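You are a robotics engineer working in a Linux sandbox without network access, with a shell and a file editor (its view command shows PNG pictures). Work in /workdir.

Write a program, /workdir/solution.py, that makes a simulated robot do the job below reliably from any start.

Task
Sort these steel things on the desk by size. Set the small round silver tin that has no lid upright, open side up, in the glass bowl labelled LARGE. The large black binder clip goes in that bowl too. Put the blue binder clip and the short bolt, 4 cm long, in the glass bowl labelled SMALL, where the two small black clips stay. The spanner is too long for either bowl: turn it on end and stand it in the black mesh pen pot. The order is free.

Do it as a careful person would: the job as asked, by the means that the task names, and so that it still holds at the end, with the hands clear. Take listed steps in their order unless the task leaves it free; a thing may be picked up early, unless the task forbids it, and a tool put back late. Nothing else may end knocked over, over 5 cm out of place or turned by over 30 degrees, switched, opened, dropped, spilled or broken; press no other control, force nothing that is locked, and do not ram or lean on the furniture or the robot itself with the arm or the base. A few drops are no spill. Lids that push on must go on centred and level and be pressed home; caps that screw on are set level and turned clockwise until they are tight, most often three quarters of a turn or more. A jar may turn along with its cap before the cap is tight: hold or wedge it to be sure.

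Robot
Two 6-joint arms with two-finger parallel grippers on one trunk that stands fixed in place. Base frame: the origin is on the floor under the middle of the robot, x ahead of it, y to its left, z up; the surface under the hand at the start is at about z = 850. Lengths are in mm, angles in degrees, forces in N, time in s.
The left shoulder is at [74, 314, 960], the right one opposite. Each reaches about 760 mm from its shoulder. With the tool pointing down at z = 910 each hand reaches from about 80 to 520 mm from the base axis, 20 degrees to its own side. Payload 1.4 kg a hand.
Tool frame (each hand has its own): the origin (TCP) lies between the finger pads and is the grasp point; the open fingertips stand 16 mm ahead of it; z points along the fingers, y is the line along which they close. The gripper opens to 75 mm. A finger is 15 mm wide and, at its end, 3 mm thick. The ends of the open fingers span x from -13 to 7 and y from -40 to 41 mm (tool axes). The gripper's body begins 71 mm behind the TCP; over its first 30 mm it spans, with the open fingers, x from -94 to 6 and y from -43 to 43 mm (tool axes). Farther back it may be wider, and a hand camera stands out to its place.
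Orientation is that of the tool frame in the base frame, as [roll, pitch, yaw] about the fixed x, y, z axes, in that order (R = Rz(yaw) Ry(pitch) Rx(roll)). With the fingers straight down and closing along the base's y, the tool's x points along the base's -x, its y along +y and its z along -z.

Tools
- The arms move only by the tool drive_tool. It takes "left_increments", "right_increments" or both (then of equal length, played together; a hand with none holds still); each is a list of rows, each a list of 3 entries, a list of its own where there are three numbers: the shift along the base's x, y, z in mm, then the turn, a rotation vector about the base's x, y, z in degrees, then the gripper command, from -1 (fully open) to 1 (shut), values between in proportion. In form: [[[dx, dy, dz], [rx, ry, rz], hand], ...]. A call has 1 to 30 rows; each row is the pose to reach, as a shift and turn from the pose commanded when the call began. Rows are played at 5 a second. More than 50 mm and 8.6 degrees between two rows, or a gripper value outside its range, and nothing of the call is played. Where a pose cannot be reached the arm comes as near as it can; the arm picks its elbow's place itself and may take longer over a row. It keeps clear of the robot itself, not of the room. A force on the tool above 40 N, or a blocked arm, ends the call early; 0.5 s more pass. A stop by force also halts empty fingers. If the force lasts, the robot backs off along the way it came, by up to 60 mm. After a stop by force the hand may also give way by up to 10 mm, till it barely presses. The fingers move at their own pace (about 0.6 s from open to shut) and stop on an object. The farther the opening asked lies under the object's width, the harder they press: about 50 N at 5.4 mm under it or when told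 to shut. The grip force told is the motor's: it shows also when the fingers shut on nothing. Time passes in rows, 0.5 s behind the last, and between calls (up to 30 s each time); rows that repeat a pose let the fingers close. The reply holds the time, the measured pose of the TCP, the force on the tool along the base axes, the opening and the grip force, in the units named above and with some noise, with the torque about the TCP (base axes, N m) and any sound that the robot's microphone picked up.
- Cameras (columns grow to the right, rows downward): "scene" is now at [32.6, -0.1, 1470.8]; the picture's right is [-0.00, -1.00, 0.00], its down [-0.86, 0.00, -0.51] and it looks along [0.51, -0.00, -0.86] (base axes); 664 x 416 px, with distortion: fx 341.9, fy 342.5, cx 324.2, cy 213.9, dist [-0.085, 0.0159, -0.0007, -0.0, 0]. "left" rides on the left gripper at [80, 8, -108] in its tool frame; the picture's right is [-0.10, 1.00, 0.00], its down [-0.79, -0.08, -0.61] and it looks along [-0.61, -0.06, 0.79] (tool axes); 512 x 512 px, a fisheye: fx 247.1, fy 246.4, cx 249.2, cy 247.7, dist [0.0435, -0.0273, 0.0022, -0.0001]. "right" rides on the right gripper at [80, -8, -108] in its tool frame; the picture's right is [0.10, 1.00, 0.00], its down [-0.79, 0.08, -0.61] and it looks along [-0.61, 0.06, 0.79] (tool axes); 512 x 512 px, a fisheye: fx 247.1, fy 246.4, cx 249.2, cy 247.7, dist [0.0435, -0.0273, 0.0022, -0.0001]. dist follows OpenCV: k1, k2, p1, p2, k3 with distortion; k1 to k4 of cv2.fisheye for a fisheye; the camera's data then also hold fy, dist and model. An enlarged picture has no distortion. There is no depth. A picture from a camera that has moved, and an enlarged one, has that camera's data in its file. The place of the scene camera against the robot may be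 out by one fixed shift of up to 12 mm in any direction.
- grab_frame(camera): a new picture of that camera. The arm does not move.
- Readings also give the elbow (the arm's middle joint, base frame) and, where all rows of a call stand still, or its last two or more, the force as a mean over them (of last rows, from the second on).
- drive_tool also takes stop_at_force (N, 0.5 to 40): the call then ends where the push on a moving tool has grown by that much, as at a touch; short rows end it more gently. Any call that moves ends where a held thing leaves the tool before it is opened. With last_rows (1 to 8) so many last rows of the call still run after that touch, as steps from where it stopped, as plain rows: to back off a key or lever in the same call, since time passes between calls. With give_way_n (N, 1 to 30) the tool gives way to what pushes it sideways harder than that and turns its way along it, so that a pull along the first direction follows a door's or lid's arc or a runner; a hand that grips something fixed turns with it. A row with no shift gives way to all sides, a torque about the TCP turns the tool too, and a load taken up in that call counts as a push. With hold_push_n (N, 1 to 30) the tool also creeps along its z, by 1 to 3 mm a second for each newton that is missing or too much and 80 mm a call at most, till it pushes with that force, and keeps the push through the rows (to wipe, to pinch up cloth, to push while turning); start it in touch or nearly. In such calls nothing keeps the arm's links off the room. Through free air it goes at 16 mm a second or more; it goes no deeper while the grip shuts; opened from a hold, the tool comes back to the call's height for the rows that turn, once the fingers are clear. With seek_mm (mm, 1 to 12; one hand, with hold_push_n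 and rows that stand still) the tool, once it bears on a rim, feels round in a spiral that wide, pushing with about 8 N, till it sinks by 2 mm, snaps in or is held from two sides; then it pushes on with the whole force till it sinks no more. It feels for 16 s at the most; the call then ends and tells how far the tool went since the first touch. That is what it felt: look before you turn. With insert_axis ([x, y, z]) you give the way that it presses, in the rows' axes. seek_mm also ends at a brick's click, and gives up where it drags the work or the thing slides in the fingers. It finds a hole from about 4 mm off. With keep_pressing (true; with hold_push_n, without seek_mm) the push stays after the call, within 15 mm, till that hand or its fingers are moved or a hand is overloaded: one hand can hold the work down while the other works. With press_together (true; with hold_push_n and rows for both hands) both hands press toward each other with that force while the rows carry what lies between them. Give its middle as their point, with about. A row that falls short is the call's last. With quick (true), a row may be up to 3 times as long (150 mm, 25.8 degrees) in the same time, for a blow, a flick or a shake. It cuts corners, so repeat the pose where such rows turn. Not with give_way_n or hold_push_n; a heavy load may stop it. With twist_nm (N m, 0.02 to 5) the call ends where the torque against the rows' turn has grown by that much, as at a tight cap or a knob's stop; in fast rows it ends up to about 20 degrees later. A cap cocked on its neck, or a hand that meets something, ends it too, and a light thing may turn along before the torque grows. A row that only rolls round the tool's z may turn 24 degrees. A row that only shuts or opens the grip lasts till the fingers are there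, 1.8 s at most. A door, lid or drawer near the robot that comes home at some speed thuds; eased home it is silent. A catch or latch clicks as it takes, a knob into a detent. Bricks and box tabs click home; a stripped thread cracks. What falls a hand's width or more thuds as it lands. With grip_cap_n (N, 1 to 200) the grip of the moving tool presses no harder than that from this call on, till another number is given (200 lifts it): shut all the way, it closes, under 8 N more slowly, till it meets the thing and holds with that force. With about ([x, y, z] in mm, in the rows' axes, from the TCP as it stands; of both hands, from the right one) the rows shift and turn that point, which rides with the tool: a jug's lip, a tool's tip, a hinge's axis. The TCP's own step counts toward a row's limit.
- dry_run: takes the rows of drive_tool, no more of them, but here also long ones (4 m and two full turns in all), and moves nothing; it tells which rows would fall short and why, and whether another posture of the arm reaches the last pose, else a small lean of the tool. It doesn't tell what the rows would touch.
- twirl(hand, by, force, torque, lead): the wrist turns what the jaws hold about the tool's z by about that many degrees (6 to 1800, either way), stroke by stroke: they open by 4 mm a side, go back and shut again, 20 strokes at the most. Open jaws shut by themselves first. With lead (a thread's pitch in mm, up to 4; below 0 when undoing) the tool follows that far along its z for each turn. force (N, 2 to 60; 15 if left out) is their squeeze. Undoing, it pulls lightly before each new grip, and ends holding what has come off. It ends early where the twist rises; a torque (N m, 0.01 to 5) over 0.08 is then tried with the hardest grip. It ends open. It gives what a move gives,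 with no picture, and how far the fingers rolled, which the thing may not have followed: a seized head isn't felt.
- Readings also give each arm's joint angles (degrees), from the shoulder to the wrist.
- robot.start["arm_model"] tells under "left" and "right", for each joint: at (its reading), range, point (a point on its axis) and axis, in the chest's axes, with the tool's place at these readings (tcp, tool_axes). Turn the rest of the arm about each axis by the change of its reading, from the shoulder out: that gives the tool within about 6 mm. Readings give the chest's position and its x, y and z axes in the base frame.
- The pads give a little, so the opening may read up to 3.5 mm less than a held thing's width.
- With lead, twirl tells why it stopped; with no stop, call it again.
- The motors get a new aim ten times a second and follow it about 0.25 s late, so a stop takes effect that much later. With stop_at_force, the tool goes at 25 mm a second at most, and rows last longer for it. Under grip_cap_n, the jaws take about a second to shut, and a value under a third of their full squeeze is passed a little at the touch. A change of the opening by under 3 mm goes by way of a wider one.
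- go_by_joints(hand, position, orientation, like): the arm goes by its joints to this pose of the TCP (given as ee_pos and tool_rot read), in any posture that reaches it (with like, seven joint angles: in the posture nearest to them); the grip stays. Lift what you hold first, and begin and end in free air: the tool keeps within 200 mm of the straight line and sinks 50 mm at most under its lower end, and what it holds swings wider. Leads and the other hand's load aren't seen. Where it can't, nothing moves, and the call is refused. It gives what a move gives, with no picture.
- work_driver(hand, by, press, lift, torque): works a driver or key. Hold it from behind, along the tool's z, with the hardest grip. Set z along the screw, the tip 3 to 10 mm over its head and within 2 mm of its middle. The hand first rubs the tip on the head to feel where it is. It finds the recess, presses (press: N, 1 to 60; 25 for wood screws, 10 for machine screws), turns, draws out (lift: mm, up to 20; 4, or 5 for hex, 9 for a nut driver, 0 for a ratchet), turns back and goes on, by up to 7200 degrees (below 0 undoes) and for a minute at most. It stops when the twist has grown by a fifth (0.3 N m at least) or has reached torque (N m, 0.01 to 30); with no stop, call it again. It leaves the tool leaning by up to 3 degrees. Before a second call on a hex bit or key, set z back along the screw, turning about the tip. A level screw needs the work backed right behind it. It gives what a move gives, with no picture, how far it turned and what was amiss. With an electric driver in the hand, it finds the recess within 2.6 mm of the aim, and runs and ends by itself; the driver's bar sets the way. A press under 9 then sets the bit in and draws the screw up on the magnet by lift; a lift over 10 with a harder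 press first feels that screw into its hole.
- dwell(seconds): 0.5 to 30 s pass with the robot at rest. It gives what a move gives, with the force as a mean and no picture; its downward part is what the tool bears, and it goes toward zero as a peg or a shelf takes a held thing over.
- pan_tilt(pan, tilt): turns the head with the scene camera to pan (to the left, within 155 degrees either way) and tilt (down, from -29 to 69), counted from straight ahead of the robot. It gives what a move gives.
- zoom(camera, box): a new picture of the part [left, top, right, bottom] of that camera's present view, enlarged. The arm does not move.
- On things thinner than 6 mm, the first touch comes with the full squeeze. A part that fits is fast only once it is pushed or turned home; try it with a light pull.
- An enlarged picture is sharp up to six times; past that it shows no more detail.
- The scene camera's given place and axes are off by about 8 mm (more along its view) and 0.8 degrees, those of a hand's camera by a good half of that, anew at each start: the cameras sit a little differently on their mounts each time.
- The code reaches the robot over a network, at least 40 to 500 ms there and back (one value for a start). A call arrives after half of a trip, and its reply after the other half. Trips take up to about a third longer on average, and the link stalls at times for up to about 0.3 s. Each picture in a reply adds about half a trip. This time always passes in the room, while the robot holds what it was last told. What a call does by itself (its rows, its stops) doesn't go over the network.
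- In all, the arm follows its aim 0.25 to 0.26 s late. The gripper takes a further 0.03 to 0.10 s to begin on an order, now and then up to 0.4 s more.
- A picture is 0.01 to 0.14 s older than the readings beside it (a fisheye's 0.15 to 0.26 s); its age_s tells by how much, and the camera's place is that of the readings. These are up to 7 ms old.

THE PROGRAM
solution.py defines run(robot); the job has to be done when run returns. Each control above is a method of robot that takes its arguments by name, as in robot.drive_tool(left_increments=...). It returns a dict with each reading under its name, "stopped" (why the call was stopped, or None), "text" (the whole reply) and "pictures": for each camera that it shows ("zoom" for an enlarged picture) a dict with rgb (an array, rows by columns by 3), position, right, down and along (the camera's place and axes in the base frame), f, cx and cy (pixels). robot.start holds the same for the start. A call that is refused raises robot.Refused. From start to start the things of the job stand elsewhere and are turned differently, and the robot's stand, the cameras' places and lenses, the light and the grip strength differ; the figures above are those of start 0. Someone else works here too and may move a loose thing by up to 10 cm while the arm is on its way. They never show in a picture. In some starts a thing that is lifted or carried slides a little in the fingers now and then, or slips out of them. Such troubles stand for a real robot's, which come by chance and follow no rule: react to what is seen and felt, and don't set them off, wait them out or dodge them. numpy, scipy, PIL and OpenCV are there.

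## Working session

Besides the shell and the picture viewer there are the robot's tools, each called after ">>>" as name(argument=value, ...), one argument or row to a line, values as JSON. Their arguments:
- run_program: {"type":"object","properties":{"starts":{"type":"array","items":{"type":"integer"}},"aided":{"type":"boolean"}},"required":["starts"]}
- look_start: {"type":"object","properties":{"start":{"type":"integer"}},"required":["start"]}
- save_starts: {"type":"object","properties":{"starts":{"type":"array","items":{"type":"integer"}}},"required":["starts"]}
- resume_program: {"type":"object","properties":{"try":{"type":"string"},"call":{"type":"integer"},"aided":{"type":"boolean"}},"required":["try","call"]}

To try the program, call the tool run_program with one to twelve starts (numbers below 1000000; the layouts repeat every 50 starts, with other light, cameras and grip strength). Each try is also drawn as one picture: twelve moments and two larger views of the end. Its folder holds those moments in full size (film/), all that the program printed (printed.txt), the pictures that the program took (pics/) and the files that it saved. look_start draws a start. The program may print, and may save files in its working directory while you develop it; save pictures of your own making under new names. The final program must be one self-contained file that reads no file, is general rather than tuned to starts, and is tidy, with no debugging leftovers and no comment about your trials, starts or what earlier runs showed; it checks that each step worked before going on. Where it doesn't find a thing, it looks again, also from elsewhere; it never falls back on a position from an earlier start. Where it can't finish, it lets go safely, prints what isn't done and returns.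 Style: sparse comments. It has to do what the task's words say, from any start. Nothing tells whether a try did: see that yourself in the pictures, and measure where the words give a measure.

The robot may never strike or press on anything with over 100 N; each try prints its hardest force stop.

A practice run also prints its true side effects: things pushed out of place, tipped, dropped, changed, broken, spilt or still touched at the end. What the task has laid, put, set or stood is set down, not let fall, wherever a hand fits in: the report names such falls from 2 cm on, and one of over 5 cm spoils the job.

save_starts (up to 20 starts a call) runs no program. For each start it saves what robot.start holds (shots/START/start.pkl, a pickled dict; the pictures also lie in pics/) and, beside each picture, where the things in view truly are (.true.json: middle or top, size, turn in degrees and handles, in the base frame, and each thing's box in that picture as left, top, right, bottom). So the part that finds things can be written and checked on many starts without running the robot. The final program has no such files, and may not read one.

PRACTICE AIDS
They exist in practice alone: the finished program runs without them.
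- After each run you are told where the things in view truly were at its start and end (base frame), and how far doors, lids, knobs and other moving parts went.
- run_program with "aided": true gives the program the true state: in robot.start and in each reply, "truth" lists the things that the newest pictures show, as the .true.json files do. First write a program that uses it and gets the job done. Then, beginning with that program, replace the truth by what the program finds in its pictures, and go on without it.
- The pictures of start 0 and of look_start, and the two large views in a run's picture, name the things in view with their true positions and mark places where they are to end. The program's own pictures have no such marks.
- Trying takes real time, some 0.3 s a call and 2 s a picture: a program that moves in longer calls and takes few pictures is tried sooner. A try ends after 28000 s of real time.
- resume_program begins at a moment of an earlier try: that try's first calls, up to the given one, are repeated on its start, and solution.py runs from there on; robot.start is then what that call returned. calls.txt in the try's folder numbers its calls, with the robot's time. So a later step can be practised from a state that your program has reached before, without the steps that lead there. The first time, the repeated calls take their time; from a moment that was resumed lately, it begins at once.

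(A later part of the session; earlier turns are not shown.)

View /workdir/runs/019_start22/film.png

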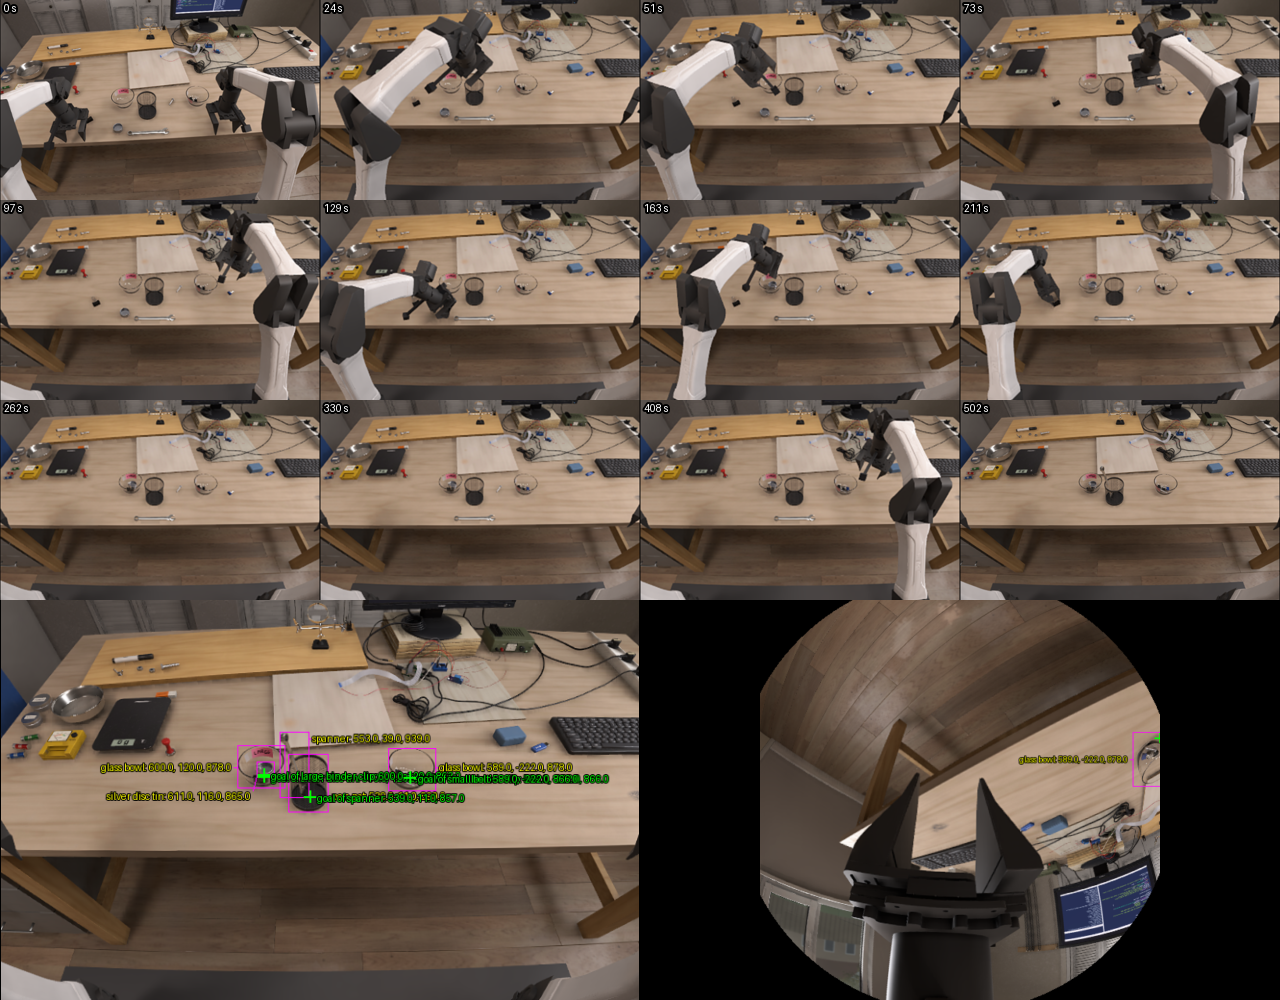

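```bash
cd /workdir; sed -n '/^#213/,/^#239/p' runs/019_start108/dev.txt | cut -c1-200; echo; sed -n '/^#264/,/^#282/p' runs/019_start22/dev.txt | cut -c1-200;echo; sed -n '/^#209/,/^#217/p' runs/019_start22/dev.txt | cut -c1-200; cat dev/rec.py | head -30; grep refit runs/019_start108/dev.txt | tail -3;  grep refit runs/019_start22/dev.txt | tail -3
```

```text
#213    look right 0.86 [-0.1 -1.4  0.4] [0.1 0.1 0.1]
#213          refit 10 27 [  0.8   0.4  -0.    2.6   1.6   1.5 -17.8  -1.2   2.1  -1.2  -4.2  -0.1   0.3   0.3   0.1  -0.    0.    0.5   0.8]
#213          rest [-0.2 -0.6  1. ]
#213    rim right [ 0.3 -0.1] 0.92 0.8
#215           lower 15.0 15.2 4.2 [ 0.4  0.1 47.1] [ 0.4 -1.1 -0.5]
#216           lower 15.0 23.0 4.1 [-2.8 -1.4 24.1] [-0.2  1.   0.4]
#217           lower 10.9 14.1 -3.9 [-0.1 -0.  10.1] [-0.3  0.6  0.2]
#218           lower 2.4 3.7 -7.2 [ 0.5 -0.7  6.4] [-0.  -0.2  0. ]
#219           lower 2.0 2.5 -8.4 [ 0.6 -0.3  3.9] [-0.  -0.2  0. ]
#220           lower 2.0 -3.2 -8.9 [ 0.2 -0.4  7.1] [ 0.2 -0.4  0.1]
#221           lower 2.0 -0.3 -3.6 [ 0.1 -0.6  7.5] [-0.  -0.3 -0.3]
#222           lower 2.0 -0.8 -1.3 [0.5 0.5 8.2] [ 0.3 -0.3 -0.1]
#223           lower 2.0 -1.4 1.5 [1.4 0.7 9.6] [ 0.2 -0.4  0. ]
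#224           lower 2.1 0.5 4.8 [0.2 0.2 9. ] [ 0.1 -0.1 -0.1]
#225           lower 2.0 2.4 6.4 [0.  0.7 6.6] [ 0.   0.1 -0. ]
#226           lower 2.0 3.6 6.0 [-0.5  0.2  3. ] [0.  0.4 0. ]
#227           lower 2.0 0.4 4.4 [-0.5 -0.1  2.6] [ 0.   0.4 -0.1]
#228           lower 2.0 10.2 6.0 [-1.1 -0.1 -7.6] [-0.3  0.6 -0.1]
#229    set c49 ypr(-20 22 20) o25 gap6 [16.6  6.2  3.  -9.9 24. ] -8.2 [-0.8  0.4 -8.2] [-0.2  0.6 -0.1] 18.4
#239    look right 0.83 [ 1.3 -2.9 -1.7] [-0.   0.2 -0. ]

#264    look right 0.92 [0.6 0.4 1.4] [-0.1  0.2  0.2]
#264          refit 15 52 [ 0.2 -0.4  0.2  5.6  1.4 -1.9  7.6  5.7  3.5  2.3  3.7  1.6 -0.2 -0.  -0.2  0.   0.   0.7  0.4]
#264          rest [-0.1  0.5  0.8]
#264    rim right [-0.4  0.2] 0.82 0.92
#267           lower 15.0 16.1 4.5 [-0.4 -0.6 47.9] [ 0.  -0.  -0.1]
#268           lower 15.0 26.5 3.4 [-0.7 -0.6 21.5] [-0.   1.6 -0.1]
#269           lower 9.3 8.8 -8.1 [ 0.3 -0.1 12.7] [ 0.1  0.1 -0. ]
#270           lower 4.0 2.8 -7.6 [0.5 0.1 9.9] [ 0.  -0.   0.1]
#271           lower 2.3 4.0 -6.3 [-0.3  0.   5.9] [ 0.   0.1 -0. ]
#272           lower 2.0 1.4 -8.0 [-0.9  0.2  4.5] [-0.3 -0.2  0. ]
#273           lower 2.0 -0.3 -7.3 [-0.8 -0.7  4.9] [-0.3 -0.2  0. ]
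#274           lower 2.0 -1.0 -5.0 [ 0.5 -0.5  5.9] [-0.  -0.5 -0.1]
#275           lower 2.0 -2.1 -2.0 [1.5 0.  7.9] [ 0.  -0.8 -0.1]
#276           lower 2.0 1.0 2.1 [ 0.6 -0.2  6.9] [ 0.1 -0.3 -0. ]
#277           lower 2.0 1.7 3.1 [0.1 0.9 5.2] [0.1 0.2 0. ]
#278           lower 2.0 -0.1 3.3 [0.7 0.3 5.3] [ 0.   0.1 -0. ]
#279           lower 2.0 9.1 5.4 [ 0.2  0.  -3.8] [-0.   0.4  0. ]
#280    set c37 ypr(80 32 0) o13 gap4 [ 15.9   7.    7.  -24.    9.9] -5.2 [ 0.1  0.4 -5.2] [-0.   0.3 -0. ] 5.5
#291    look right 0.84 [-0.2  1.1 -1. ] [-0.2 -0.1  0.1]
#291          refit 16 53 [ 0.2 -0.6  0.4  5.6  1.4 -1.9  7.5  6.   3.   2.5  3.8  1.1 -0.2 -0.  -0.2  0.1  0.   0.7  0.5]
#291          rest [0.1 1.  0. ]
#291    rim right [-0.1  0.1] 0.89 1.0
#291    inspect right 0.16 388.5
#291    sign bolt 307.5
#298        search spanner [([436.0, 13.0], 0.61, np.float64(0.0))]
#298  survey {'left': [606.0, 125.0], 'right': [596.0, -216.0], 'pot': [543.0, 15.0]} {'spanner': ([436.0, 12.0], -89, 0.62)}
#298  pick spanner right c1 ypr(91 16 0) o41 -> c11 ypr(60 95 0) o45 gap12
#303    look right 0.92 [-1.7 -1.2 -0.1] [-0.5 -0.1 -0.2]
#303          refit 17 60 [ 0.3 -0.6  0.2  5.8  1.5 -1.9  7.7  5.4  2.9  2.4  4.   1.2 -0.2 -0.  -0.   0.1 -0.   0.7  0.6]
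#303          rest [-0.7 -0.6 -1. ]
#304    vessel left True [(np.float64(0.54), np.float64(1.0), np.float64(0.6))]
#304    vessel right True []
#304    vessel pot True [(np.float64(0.67), np.float64(1.0), np.float64(0.8))]
#307    look right 0.82 [-2.9  0.6 -0.6] [-0.9 -0.8 -0.1]
#307          refit 18 74 [ 0.4 -0.8  0.2  5.8  1.5 -1.8  7.8  5.   5.   2.4  4.1  1.4 -0.2  0.  -0.   0.1  0.   0.5  0.6]
#307          rest [-1.  -1.  -2.5]
#307    seen [0.  0.5] 0.0 0.66 0.99
#310           lower 14.9 13.1 -6.3 [ 1.7  1.9 17.7] [ 0.1 -0.2  0.1]
#311           lower 7.0 10.1 -4.5 [-0.8 -0.3  7.6] [-0.2  0.1  0.1]
#312           lower 2.0 0.8 -7.6 [ 0.4 -1.   6.8] [-0.   0.  -0.1]
#313           lower 2.0 -0.1 -6.4 [0.3 0.6 6.9] [ 0.1 -0.   0.1]
#314           lower 2.0 2.5 -4.3 [0.2 0.  4.4] [-0.  -0.1  0. ]
#315           lower 2.0 1.8 -4.8 [0.2 0.6 2.5] [ 0.1 -0.   0.1]
#316           lower 2.0 2.2 -4.6 [-0.1  0.3  0.3] [-0.  -0.1  0. ]
#317           lower 2.0 0.5 -4.8 [-0.1 -0.3 -0.2] [ 0.1 -0.1 -0.2]
#318           lower 2.0 0.0 -3.3 [ 0.1 -0.5 -0.2] [ 0.1 -0.1 -0.2]
#319           lower 2.0 0.2 -1.3 [-0.  -0.2 -0.4] [ 0.1 -0.1 -0.1]
#320           lower 2.0 -1.1 0.5 [0.3 1.5 0.7] [ 0.3 -0.3  0.1]
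#321           lower 2.0 1.0 3.6 [ 1.   1.1 -0.3] [ 0.4 -0.2  0. ]
#322           lower 2.0 0.2 4.6 [ 0.6  1.6 -0.5] [ 0.5 -0.4  0. ]
#323           lower 2.0 0.3 6.4 [ 0.5  0.8 -0.7] [ 0.3 -0.1  0.1]
#324    down -0.7 [ 0.6  0.8 -0.7] [ 0.3 -0.2  0. ]
#325    width 12.0
#330    look right 0.0 [0. 0. 0.] [0. 0. 0.]
#331    vessel left False [(np.float64(0.91), np.float64(1.0), np.float64(0.4))]
#331    vessel right False []
#331    vessel pot False [(np.float64(0.92), np.float64(0.82), np.float64(0.9))]
#334    look right 0.0 [0. 0. 0.] [0. 0. 0.]
#335    rim pot [0. 0.] 0.0 0.0
#337           lower 15.0 3.6 -12.5 [ -1.9  -0.8 109.6] [ 0.6 -1.1 -0.1]
#338           lower 3 8.1 -1.2 [ -1.5  -1.7 101.5] [-0.3  0.7 -0. ]
#339           lower 15.0 9.9 -6.3 [ 1.2  0.2 91.6] [ 0.4 -0.6  0.1]
#340           lower 15.0 15.2 -1.1 [-0.4 -0.7 76.4] [-0.1  0.3 -0.1]
#341           lower 15.0 13.7 -1.3 [ 0.5 -0.7 62.7] [ 0.  -0.  -0.1]
#342           lower 15.0 14.8 -0.1 [-0.1  0.2 48. ] [ 0.  -0.1 -0.1]
#343           lower 15.0 16.1 0.1 [ 0.3  0.9 31.8] [-0. -0. -0.]
#344           lower 15.0 14.7 -1.0 [ 0.1  0.  17.1] [-0.  -0.  -0.1]
#345           lower 6.7 8.2 -0.8 [-1.6 -0.1  8.9] [-0.   0.4  0.3]
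#346           lower 2.0 3.7 -2.3 [-0.4 -0.   5.1] [-0.1  0.3  0.1]
#347           lower 2.0 2.6 -4.1 [-0.1 -0.   2.6] [-0.1  0.4  0.1]
#348           lower 2.0 0.7 -4.7 [0.9 0.7 1.9] [-0.1 -0.4 -0.1]
#349           lower 2.0 -0.2 -3.3 [0.8 0.3 2.1] [ 0.  -0.5 -0.1]
#350           lower 2.0 1.5 -1.1 [-0.  -0.2  0.7] [ 0.1 -0.3 -0.1]
#351           lower 2.0 0.8 -0.6 [-0.4 -0.3 -0.1] [ 0.2 -0.4  0.1]
#352           lower 2.0 0.1 0.6 [-0.4 -0.1 -0.2] [ 0.1 -0.4  0.3]
#353           lower 2.0 0.1 2.5 [-0.6 -0.  -0.3] [ 0.2 -0.3  0.1]
#354           lower 2.0 0.3 4.5 [-0.2  0.  -0.6] [ 0.2 -0.4 -0.1]
#355    set c11 ypr(60 95 0) o45 gap12 -0.3 [-0.5  1.3 -0.3] [ 0.4 -0.8  0.1] 12.0
#362    sign spanner 1675
#362  cpu 65 clock 502.1

#209    look right 0.91 [1.1 0.3 0.6] [-0.   0.4 -0.1]
#209          refit 10 38 [ 0.  -0.1 -0.3  5.6  1.3 -1.8  8.4  5.2  3.1  2.6  3.7  0.3 -0.2 -0.  -0.3  0.   0.1  0.6  1.3]
#209          rest [ 0.6 -0.2 -0.7]
#209    rim right [-0.7 -0.6] 1.0 0.64
#211           lower 15.0 8.3 -0.4 [ 0.6  1.5 52.1] [ 0.5 -3.4  0.5]
#212           lower 15.0 16.0 6.3 [-0.3 -0.2 36.1] [ 0.3 -1.7  0.5]
#213           lower 15.0 17.0 5.4 [-1.1  0.3 19.2] [-0.1  0.   0.3]
#214           lower 7.9 8.6 3.4 [ 0.3 -0.  10.6] [-0.1  0.3 -0.1]
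#215           lower 2.8 12.4 2.7 [-2.2 -0.8 -1.8] [-0.1  1.  -0.3]
#216    set c28 ypr(80 -0 -10) o25 gap9 [ 13.6   8.5   2.    0.  -22. ] -4.1 [-2.  -0.6 -4.1] [-0.2  1.1 -0.3] 18.6
#227    look right 0.83 [-1.3  2.  -0.7] [-0.3 -0.4  0.1]
#227          refit 11 43 [ 0.1 -0.1 -0.2  5.6  1.4 -1.8  8.4  5.4  2.3  2.8  3.7 -0.1 -0.2 -0.1 -0.4  0.   0.   0.6  1.3]
#227          rest [-0.3  1.  -0.1]
#227    rim right [0.1 0.1] 0.9 1.0
#227    inspect right 0.11 384.5
#227    sign blue clip 494.25
#234        search spanner [([436.0, 13.0], 0.61, np.float64(0.0))]
#234        search bolt [([595.0, -99.0], 0.49, np.float64(0.0))]
#234  survey {'left': [606.0, 125.0], 'right': [596.0, -217.0], 'pot': [543.0, 15.0]} {'spanner': ([436.0, 13.0], -89, 0.63), 'bolt': ([595.0, -99.0], 151, 0.56)}
#234  pick bolt right c5 ypr(-29 24 5) o35 -> c37 ypr(80 32 0) o13 gap4 [ 15.9   7.    7.  -24.    9.9]
#239    look right 0.81 [-0.  -1.5  0.1] [-0.1  0.  -0.1]
#239          refit 12 42 [ 0.  -0.2 -0.1  5.6  1.4 -1.9  8.2  5.4  1.8  2.6  3.8 -0.  -0.1 -0.1 -0.3  0.   0.   0.7  1.2]
#239          rest [-0.3 -0.5  0.1]
#240    vessel left False [(np.float64(0.91), np.float64(1.0), np.float64(0.4))]
#240    vessel right True [(np.float64(0.77), np.float64(1.0), np.float64(0.5))]
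#240    vessel pot True [(np.float64(0.91), np.float64(0.9), np.float64(0.6)), (np.float64(0.78), np.float64(0.61), np.float64(1.0))]
#243    look right 0.67 [-0.3 -0.7  0.5] [0.2 0.1 0.1]
#243          refit 13 43 [ 0.1 -0.1  0.2  5.3  1.4 -1.9  7.7  5.3  1.8  2.5  3.9  0.  -0.1 -0.  -0.2  0.   0.   0.7  1.3]
#243          rest [-0.3 -0.5  0. ]
#243    seen [0.  1.5] -4.7 0.59 1.0
#243    near spanner 0.0 0.0
#245           lower 15.0 3.2 -5.9 [ 0.4 -0.3 31.5] [ 0.4 -1.6 -0. ]
#246           lower 3 5.2 5.9 [-0.9  0.6 26.3] [ 0.2 -0.9  0.1]
#247           lower 12.2 11.7 3.7 [ 0.4  0.9 14.6] [-0.  -0.2  0.1]
#248           lower 5.2 15.4 4.2 [-2.1 -0.9 -0.8] [-0.5  1.1  0.1]
#249           lower 2.0 1.1 -6.0 [ 0.5 -0.4 -1.9] [-0.2  0.3  0. ]
#250           lower 2.0 -0.3 -5.2 [-0.1 -0.1 -1.7] [ 0.1 -0.4 -0. ]
#251           lower 2.0 0.7 -2.9 [-0.4 -0.3 -2.3] [ 0.1 -0.4 -0. ]
#252           lower 2.0 -4.3 -1.5 [1.6 0.8 2. ] [ 0.4 -0.7 -0. ]
#253    down -1.6 [ 2.8  0.6 -1.6] [ 0.4 -0.9  0. ]
#254    width 5.5
#260    look right 0.92 [ 0.7  3.1 -0.5] [0.3 0.3 0.4]
#260          refit 14 49 [ 0.2 -0.4  0.2  5.5  1.4 -1.8  7.5  5.7  3.1  2.4  3.7  1.2 -0.2 -0.  -0.2  0.   0.   0.7  0.4]
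#260          rest [-0.1  0.8 -0.3]
#261    vessel left False [(np.float64(0.91), np.float64(1.0), np.float64(0.3))]
#261    vessel right True [(np.float64(0.87), np.float64(0.78), np.float64(0.3)), (np.float64(0.88), np.float64(1.0), np.float64(0.6))]
#261    vessel pot False [(np.float64(0.93), np.float64(1.0), np.float64(0.6))]
#264    look right 0.92 [0.6 0.4 1.4] [-0.1  0.2  0.2]
#264          refit 15 52 [ 0.2 -0.4  0.2  5.6  1.4 -1.9  7.6  5.7  3.5  2.3  3.7  1.6 -0.2 -0.  -0.2  0.   0.   0.7  0.4]
#264          rest [-0.1  0.5  0.8]
#264    rim right [-0.4  0.2] 0.82 0.92
#267           lower 15.0 16.1 4.5 [-0.4 -0.6 47.9] [ 0.  -0.  -0.1]
#268           lower 15.0 26.5 3.4 [-0.7 -0.6 21.5] [-0.   1.6 -0.1]
#269           lower 9.3 8.8 -8.1 [ 0.3 -0.1 12.7] [ 0.1  0.1 -0. ]
#270           lower 4.0 2.8 -7.6 [0.5 0.1 9.9] [ 0.  -0.   0.1]
#271           lower 2.3 4.0 -6.3 [-0.3  0.   5.9] [ 0.   0.1 -0. ]
#272           lower 2.0 1.4 -8.0 [-0.9  0.2  4.5] [-0.3 -0.2  0. ]
#273           lower 2.0 -0.3 -7.3 [-0.8 -0.7  4.9] [-0.3 -0.2  0. ]
#274           lower 2.0 -1.0 -5.0 [ 0.5 -0.5  5.9] [-0.  -0.5 -0.1]
#275           lower 2.0 -2.1 -2.0 [1.5 0.  7.9] [ 0.  -0.8 -0.1]
#276           lower 2.0 1.0 2.1 [ 0.6 -0.2  6.9] [ 0.1 -0.3 -0. ]
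#277           lower 2.0 1.7 3.1 [0.1 0.9 5.2] [0.1 0.2 0. ]
#278           lower 2.0 -0.1 3.3 [0.7 0.3 5.3] [ 0.   0.1 -0. ]
#279           lower 2.0 9.1 5.4 [ 0.2  0.  -3.8] [-0.   0.4  0. ]
#280    set c37 ypr(80 32 0) o13 gap4 [ 15.9   7.    7.  -24.    9.9] -5.2 [ 0.1  0.4 -5.2] [-0.   0.3 -0. ] 5.5
#291    look right 0.84 [-0.2  1.1 -1. ] [-0.2 -0.1  0.1]
#291          refit 16 53 [ 0.2 -0.6  0.4  5.6  1.4 -1.9  7.5  6.   3.   2.5  3.8  1.1 -0.2 -0.  -0.2  0.1  0.   0.7  0.5]
#291          rest [0.1 1.  0. ]
#291    rim right [-0.1  0.1] 0.89 1.0
#291    inspect right 0.16 388.5
#291    sign bolt 307.5
#298        search spanner [([436.0, 13.0], 0.61, np.float64(0.0))]
#298  survey {'left': [606.0, 125.0], 'right': [596.0, -216.0], 'pot': [543.0, 15.0]} {'spanner': ([436.0, 12.0], -89, 0.62)}
#298  pick spanner right c1 ypr(91 16 0) o41 -> c11 ypr(60 95 0) o45 gap12
#303    look right 0.92 [-1.7 -1.2 -0.1] [-0.5 -0.1 -0.2]
#303          refit 17 60 [ 0.3 -0.6  0.2  5.8  1.5 -1.9  7.7  5.4  2.9  2.4  4.   1.2 -0.2 -0.  -0.   0.1 -0.   0.7  0.6]
#303          rest [-0.7 -0.6 -1. ]
#304    vessel left True [(np.float64(0.54), np.float64(1.0), np.float64(0.6))]
#304    vessel right True []
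#304    vessel pot True [(np.float64(0.67), np.float64(1.0), np.float64(0.8))]
#307    look right 0.82 [-2.9  0.6 -0.6] [-0.9 -0.8 -0.1]
#307          refit 18 74 [ 0.4 -0.8  0.2  5.8  1.5 -1.8  7.8  5.   5.   2.4  4.1  1.4 -0.2  0.  -0.   0.1  0.   0.5  0.6]
#307          rest [-1.  -1.  -2.5]
#307    seen [0.  0.5] 0.0 0.66 0.99
#310           lower 14.9 13.1 -6.3 [ 1.7  1.9 17.7] [ 0.1 -0.2  0.1]
#311           lower 7.0 10.1 -4.5 [-0.8 -0.3  7.6] [-0.2  0.1  0.1]
#312           lower 2.0 0.8 -7.6 [ 0.4 -1.   6.8] [-0.   0.  -0.1]
#313           lower 2.0 -0.1 -6.4 [0.3 0.6 6.9] [ 0.1 -0.   0.1]
#314           lower 2.0 2.5 -4.3 [0.2 0.  4.4] [-0.  -0.1  0. ]
#315           lower 2.0 1.8 -4.8 [0.2 0.6 2.5] [ 0.1 -0.   0.1]
#316           lower 2.0 2.2 -4.6 [-0.1  0.3  0.3] [-0.  -0.1  0. ]
#317           lower 2.0 0.5 -4.8 [-0.1 -0.3 -0.2] [ 0.1 -0.1 -0.2]
#318           lower 2.0 0.0 -3.3 [ 0.1 -0.5 -0.2] [ 0.1 -0.1 -0.2]
#319           lower 2.0 0.2 -1.3 [-0.  -0.2 -0.4] [ 0.1 -0.1 -0.1]
#320           lower 2.0 -1.1 0.5 [0.3 1.5 0.7] [ 0.3 -0.3  0.1]
#321           lower 2.0 1.0 3.6 [ 1.   1.1 -0.3] [ 0.4 -0.2  0. ]
#322           lower 2.0 0.2 4.6 [ 0.6  1.6 -0.5] [ 0.5 -0.4  0. ]
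#323           lower 2.0 0.3 6.4 [ 0.5  0.8 -0.7] [ 0.3 -0.1  0.1]
#324    down -0.7 [ 0.6  0.8 -0.7] [ 0.3 -0.2  0. ]
#325    width 12.0
#330    look right 0.0 [0. 0. 0.] [0. 0. 0.]
#331    vessel left False [(np.float64(0.91), np.float64(1.0), np.float64(0.4))]
#331    vessel right False []
#331    vessel pot False [(np.float64(0.92), np.float64(0.82), np.float64(0.9))]
#334    look right 0.0 [0. 0. 0.] [0. 0. 0.]
#335    rim pot [0. 0.] 0.0 0.0
#337           lower 15.0 3.6 -12.5 [ -1.9  -0.8 109.6] [ 0.6 -1.1 -0.1]
#338           lower 3 8.1 -1.2 [ -1.5  -1.7 101.5] [-0.3  0.7 -0. ]
#339           lower 15.0 9.9 -6.3 [ 1.2  0.2 91.6] [ 0.4 -0.6  0.1]
#340           lower 15.0 15.2 -1.1 [-0.4 -0.7 76.4] [-0.1  0.3 -0.1]
#341           lower 15.0 13.7 -1.3 [ 0.5 -0.7 62.7] [ 0.  -0.  -0.1]
#342           lower 15.0 14.8 -0.1 [-0.1  0.2 48. ] [ 0.  -0.1 -0.1]
#343           lower 15.0 16.1 0.1 [ 0.3  0.9 31.8] [-0. -0. -0.]
#344           lower 15.0 14.7 -1.0 [ 0.1  0.  17.1] [-0.  -0.  -0.1]
#345           lower 6.7 8.2 -0.8 [-1.6 -0.1  8.9] [-0.   0.4  0.3]
#346           lower 2.0 3.7 -2.3 [-0.4 -0.   5.1] [-0.1  0.3  0.1]
#347           lower 2.0 2.6 -4.1 [-0.1 -0.   2.6] [-0.1  0.4  0.1]
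#348           lower 2.0 0.7 -4.7 [0.9 0.7 1.9] [-0.1 -0.4 -0.1]
#349           lower 2.0 -0.2 -3.3 [0.8 0.3 2.1] [ 0.  -0.5 -0.1]
#350           lower 2.0 1.5 -1.1 [-0.  -0.2  0.7] [ 0.1 -0.3 -0.1]
#351           lower 2.0 0.8 -0.6 [-0.4 -0.3 -0.1] [ 0.2 -0.4  0.1]
#352           lower 2.0 0.1 0.6 [-0.4 -0.1 -0.2] [ 0.1 -0.4  0.3]
#353           lower 2.0 0.1 2.5 [-0.6 -0.  -0.3] [ 0.2 -0.3  0.1]
#354           lower 2.0 0.3 4.5 [-0.2  0.  -0.6] [ 0.2 -0.4 -0.1]
#355    set c11 ypr(60 95 0) o45 gap12 -0.3 [-0.5  1.3 -0.3] [ 0.4 -0.8  0.1] 12.0
#362    sign spanner 1675
#362  cpu 65 clock 502.1
import sys,pickle,glob,numpy as np,cv2
np.set_printoptions(linewidth=220,suppress=True,precision=1)
def load(run):
    d=glob.glob('/workdir/runs/%s*'%run)[0]
    return pickle.load(open(d+'/rec.pkl','rb'))
if __name__=='__main__':
    st,rec,kept=load(sys.argv[1])
    for k in range(int(sys.argv[2]),int(sys.argv[3])+1):
        name,kw,r=rec[k-1]
        print('#',k,name,{a:b for a,b in kw.items() if 'incr' not in a})
        for a,b in kw.items():
            if 'incr' in a:
                side=a.split('_')[0]
                for row in (b if len(sys.argv)>4 else b[-1:]): print('     ',len(b),np.array(row[0]),np.array(row[1]),round(row[2],2))
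                if isinstance(r,dict): print('   ->',r[side+'_ee_pos'],r[side+'_tool_rot'],'F',r[side+'_contact_force'],'w',r[side+'_width'],'q',r[side+'_joint angles'],r['stopped'])
#298          refit 16 85 [  1.    0.1   0.5   2.4   1.7   1.9 -18.   -1.9   1.6  -0.8  -3.9  -0.9   0.3   0.3  -0.1   0.    0.    0.5   1.1]
#310          refit 17 65 [ -0.6   0.6  -0.5  -4.5  -0.6   4.7 -21.   -3.    0.4  -0.7   2.7   3.1   0.1   0.2  -0.3   0.   -0.    0.3   0.7]
#314          refit 18 68 [ -0.6   0.7  -0.5  -4.4  -0.6   4.7 -21.8  -3.    0.1  -0.8   2.7   3.    0.1   0.2  -0.3   0.   -0.1   0.2   0.6]
#291          refit 16 53 [ 0.2 -0.6  0.4  5.6  1.4 -1.9  7.5  6.   3.   2.5  3.8  1.1 -0.2 -0.  -0.2  0.1  0.   0.7  0.5]
#303          refit 17 60 [ 0.3 -0.6  0.2  5.8  1.5 -1.9  7.7  5.4  2.9  2.4  4.   1.2 -0.2 -0.  -0.   0.1 -0.   0.7  0.6]
#307          refit 18 74 [ 0.4 -0.8  0.2  5.8  1.5 -1.8  7.8  5.   5.   2.4  4.1  1.4 -0.2  0.  -0.   0.1  0.   0.5  0.6]
```

```bash
cd /workdir; python3 dev/rec.py 019_start108 213 232 | cut -c1-250
```

```text
# 213 grab_frame {'camera': 'right'}
# 214 drive_tool {}
      1 [ 0.6 -1.4 -0.1] [-0.2 -0.2  0.1] 1.0
   -> [631.2, -175.3, 964.8] [153.8, 24.9, 151.3] F [-11.1, -2.2, -3.1] w 18.4 q [7.9, 54.4, 0.0, 34.2, 56.5, 82.6, 33.0] None
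# 215 drive_tool {}
      2 [  0.6  -1.2 -15.4] [-0.4  1.1  0.1] 1.0
   -> [632.6, -176.3, 949.3] [154.7, 23.9, 151.6] F [-9.3, -0.7, -2.4] w 18.4 q [7.8, 56.3, 0.0, 33.7, 56.5, 82.6, 32.9] None
# 216 drive_tool {}
      2 [ -0.6  -0.1 -15.4] [-0.5  1.1  0.5] 1.0
   -> [629.2, -177.8, 925.5] [156.4, 22.4, 153.1] F [-10.6, -1.8, -3.2] w 18.4 q [7.7, 56.9, 0.0, 37.1, 54.6, 82.5, 32.0] None
# 217 drive_tool {}
      5 [  2.5   1.3 -10.8] [ 0.2 -1.  -0.4] 1.0
   -> [631.5, -176.5, 911.3] [156.3, 22.8, 152.9] F [0.7, 0.3, -1.5] w 18.4 q [7.9, 56.4, 0.0, 41.4, 50.4, 82.7, 32.2] None
# 218 drive_tool {}
      2 [-0.3 -0.  -2.4] [ 0.3 -0.6 -0.2] 1.0
   -> [631.8, -177.3, 907.7] [155.6, 23.4, 152.4] F [6.9, 0.4, 0.7] w 18.4 q [7.7, 54.8, 0.0, 45.7, 47.0, 82.7, 32.4] None
# 219 drive_tool {}
      1 [-0.5  0.8 -2.1] [0.  0.2 0. ] 1.0
   -> [631.9, -176.8, 905.2] [155.6, 23.4, 152.4] F [8.4, 1.6, 0.4] w 18.4 q [7.8, 54.7, 0.0, 46.5, 46.2, 82.7, 32.4] None
# 220 drive_tool {}
      1 [-0.6  0.3 -2.1] [0.  0.2 0. ] 1.0
   -> [631.4, -177.0, 908.5] [155.3, 23.5, 152.4] F [-5.3, 0.3, -1.7] w 18.4 q [7.7, 54.3, 0.0, 46.5, 46.4, 82.5, 32.4] None
# 221 drive_tool {}
      1 [-0.1  0.5 -2.1] [-0.1  0.3 -0.1] 1.0
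   -> [631.3, -177.1, 908.8] [155.5, 23.5, 152.1] F [-9.6, -1.1, -2.7] w 18.4 q [7.8, 54.3, 0.0, 46.4, 46.6, 82.8, 32.6] None
# 222 drive_tool {}
      1 [-0.   0.6 -2.1] [0.  0.3 0.3] 1.0
   -> [631.7, -176.1, 909.6] [155.2, 23.4, 152.2] F [1.7, 0.4, 1.1] w 18.4 q [7.8, 54.4, 0.0, 46.3, 46.5, 82.5, 32.6] None
# 223 drive_tool {}
      1 [-0.4 -0.4 -2.1] [-0.3  0.3  0. ] 1.0
   -> [632.7, -175.9, 911.0] [155.2, 23.5, 152.3] F [-11.0, -2.4, -2.0] w 18.4 q [7.8, 54.8, 0.0, 45.1, 47.2, 82.5, 32.5] None
# 224 drive_tool {}
      1 [-1.4 -0.6 -2.3] [-0.2  0.4 -0.1] 1.0
   -> [631.5, -176.3, 910.4] [155.5, 23.3, 152.3] F [-3.4, -0.2, -0.4] w 18.4 q [7.8, 54.8, 0.0, 45.1, 47.5, 82.6, 32.5] None
# 225 drive_tool {}
      1 [-0.2 -0.2 -2. ] [-0.1  0.1  0.1] 1.0
   -> [631.4, -175.8, 907.9] [155.7, 23.1, 152.4] F [-6.6, -0.1, -1.0] w 18.4 q [7.9, 55.0, 0.0, 45.1, 47.5, 82.6, 32.5] None
# 226 drive_tool {}
      1 [-0.1 -0.7 -2. ] [-0.  -0.1  0. ] 1.0
   -> [630.9, -176.3, 904.2] [155.8, 22.9, 152.5] F [3.5, 0.1, 2.4] w 18.4 q [7.8, 55.1, 0.0, 45.7, 47.1, 82.6, 32.5] None
# 227 drive_tool {}
      1 [ 0.3 -0.2 -2. ] [-0.  -0.3 -0. ] 1.0
   -> [630.8, -176.6, 903.8] [155.8, 22.9, 152.4] F [-2.6, -0.4, 0.4] w 18.4 q [7.8, 55.1, 0.0, 45.8, 47.0, 82.6, 32.5] None
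# 228 drive_tool {}
      1 [ 0.4  0.  -2. ] [-0.  -0.3  0.1] 1.0
   -> [630.2, -176.6, 893.5] [156.2, 22.8, 152.5] F [2.0, -0.3, 0.4] w 18.4 q [7.9, 55.2, 0.0, 47.9, 45.1, 82.8, 32.5] None
# 229 drive_tool {}
      1 [-1.2  1.7 -3.8] [ 0.1  0.9 -0.2] 1.0
   -> [630.6, -176.1, 892.9] [156.1, 22.8, 152.5] F [6.3, 1.2, 1.1] w 18.4 q [7.9, 55.2, 0.0, 48.1, 44.9, 82.8, 32.6] None
# 230 drive_tool {}
      1 [0. 0. 0.] [0. 0. 0.] 0.33
   -> [630.6, -176.5, 892.7] [156.1, 22.8, 152.5] F [0.1, -0.7, 0.4] w 25.4 q [7.8, 55.2, 0.0, 48.1, 44.9, 82.8, 32.5] None
# 231 drive_tool {}
      1 [0. 0. 6.] [ 0. -0. -0.] 0.33
   -> [630.1, -176.8, 892.9] [156.1, 22.7, 152.5] F [-4.1, -0.7, -1.9] w 25.4 q [7.8, 55.1, 0.0, 48.1, 45.0, 82.8, 32.5] None
# 232 drive_tool {}
      2 [ 0.3  0.3 10.1] [-0.  -0.1 -0. ] 0.33
   -> [631.7, -177.2, 911.8] [155.7, 23.3, 152.3] F [-4.2, -0.3, -0.3] w 25.4 q [7.8, 54.8, 0.0, 44.6, 48.1, 82.8, 32.5] None
```

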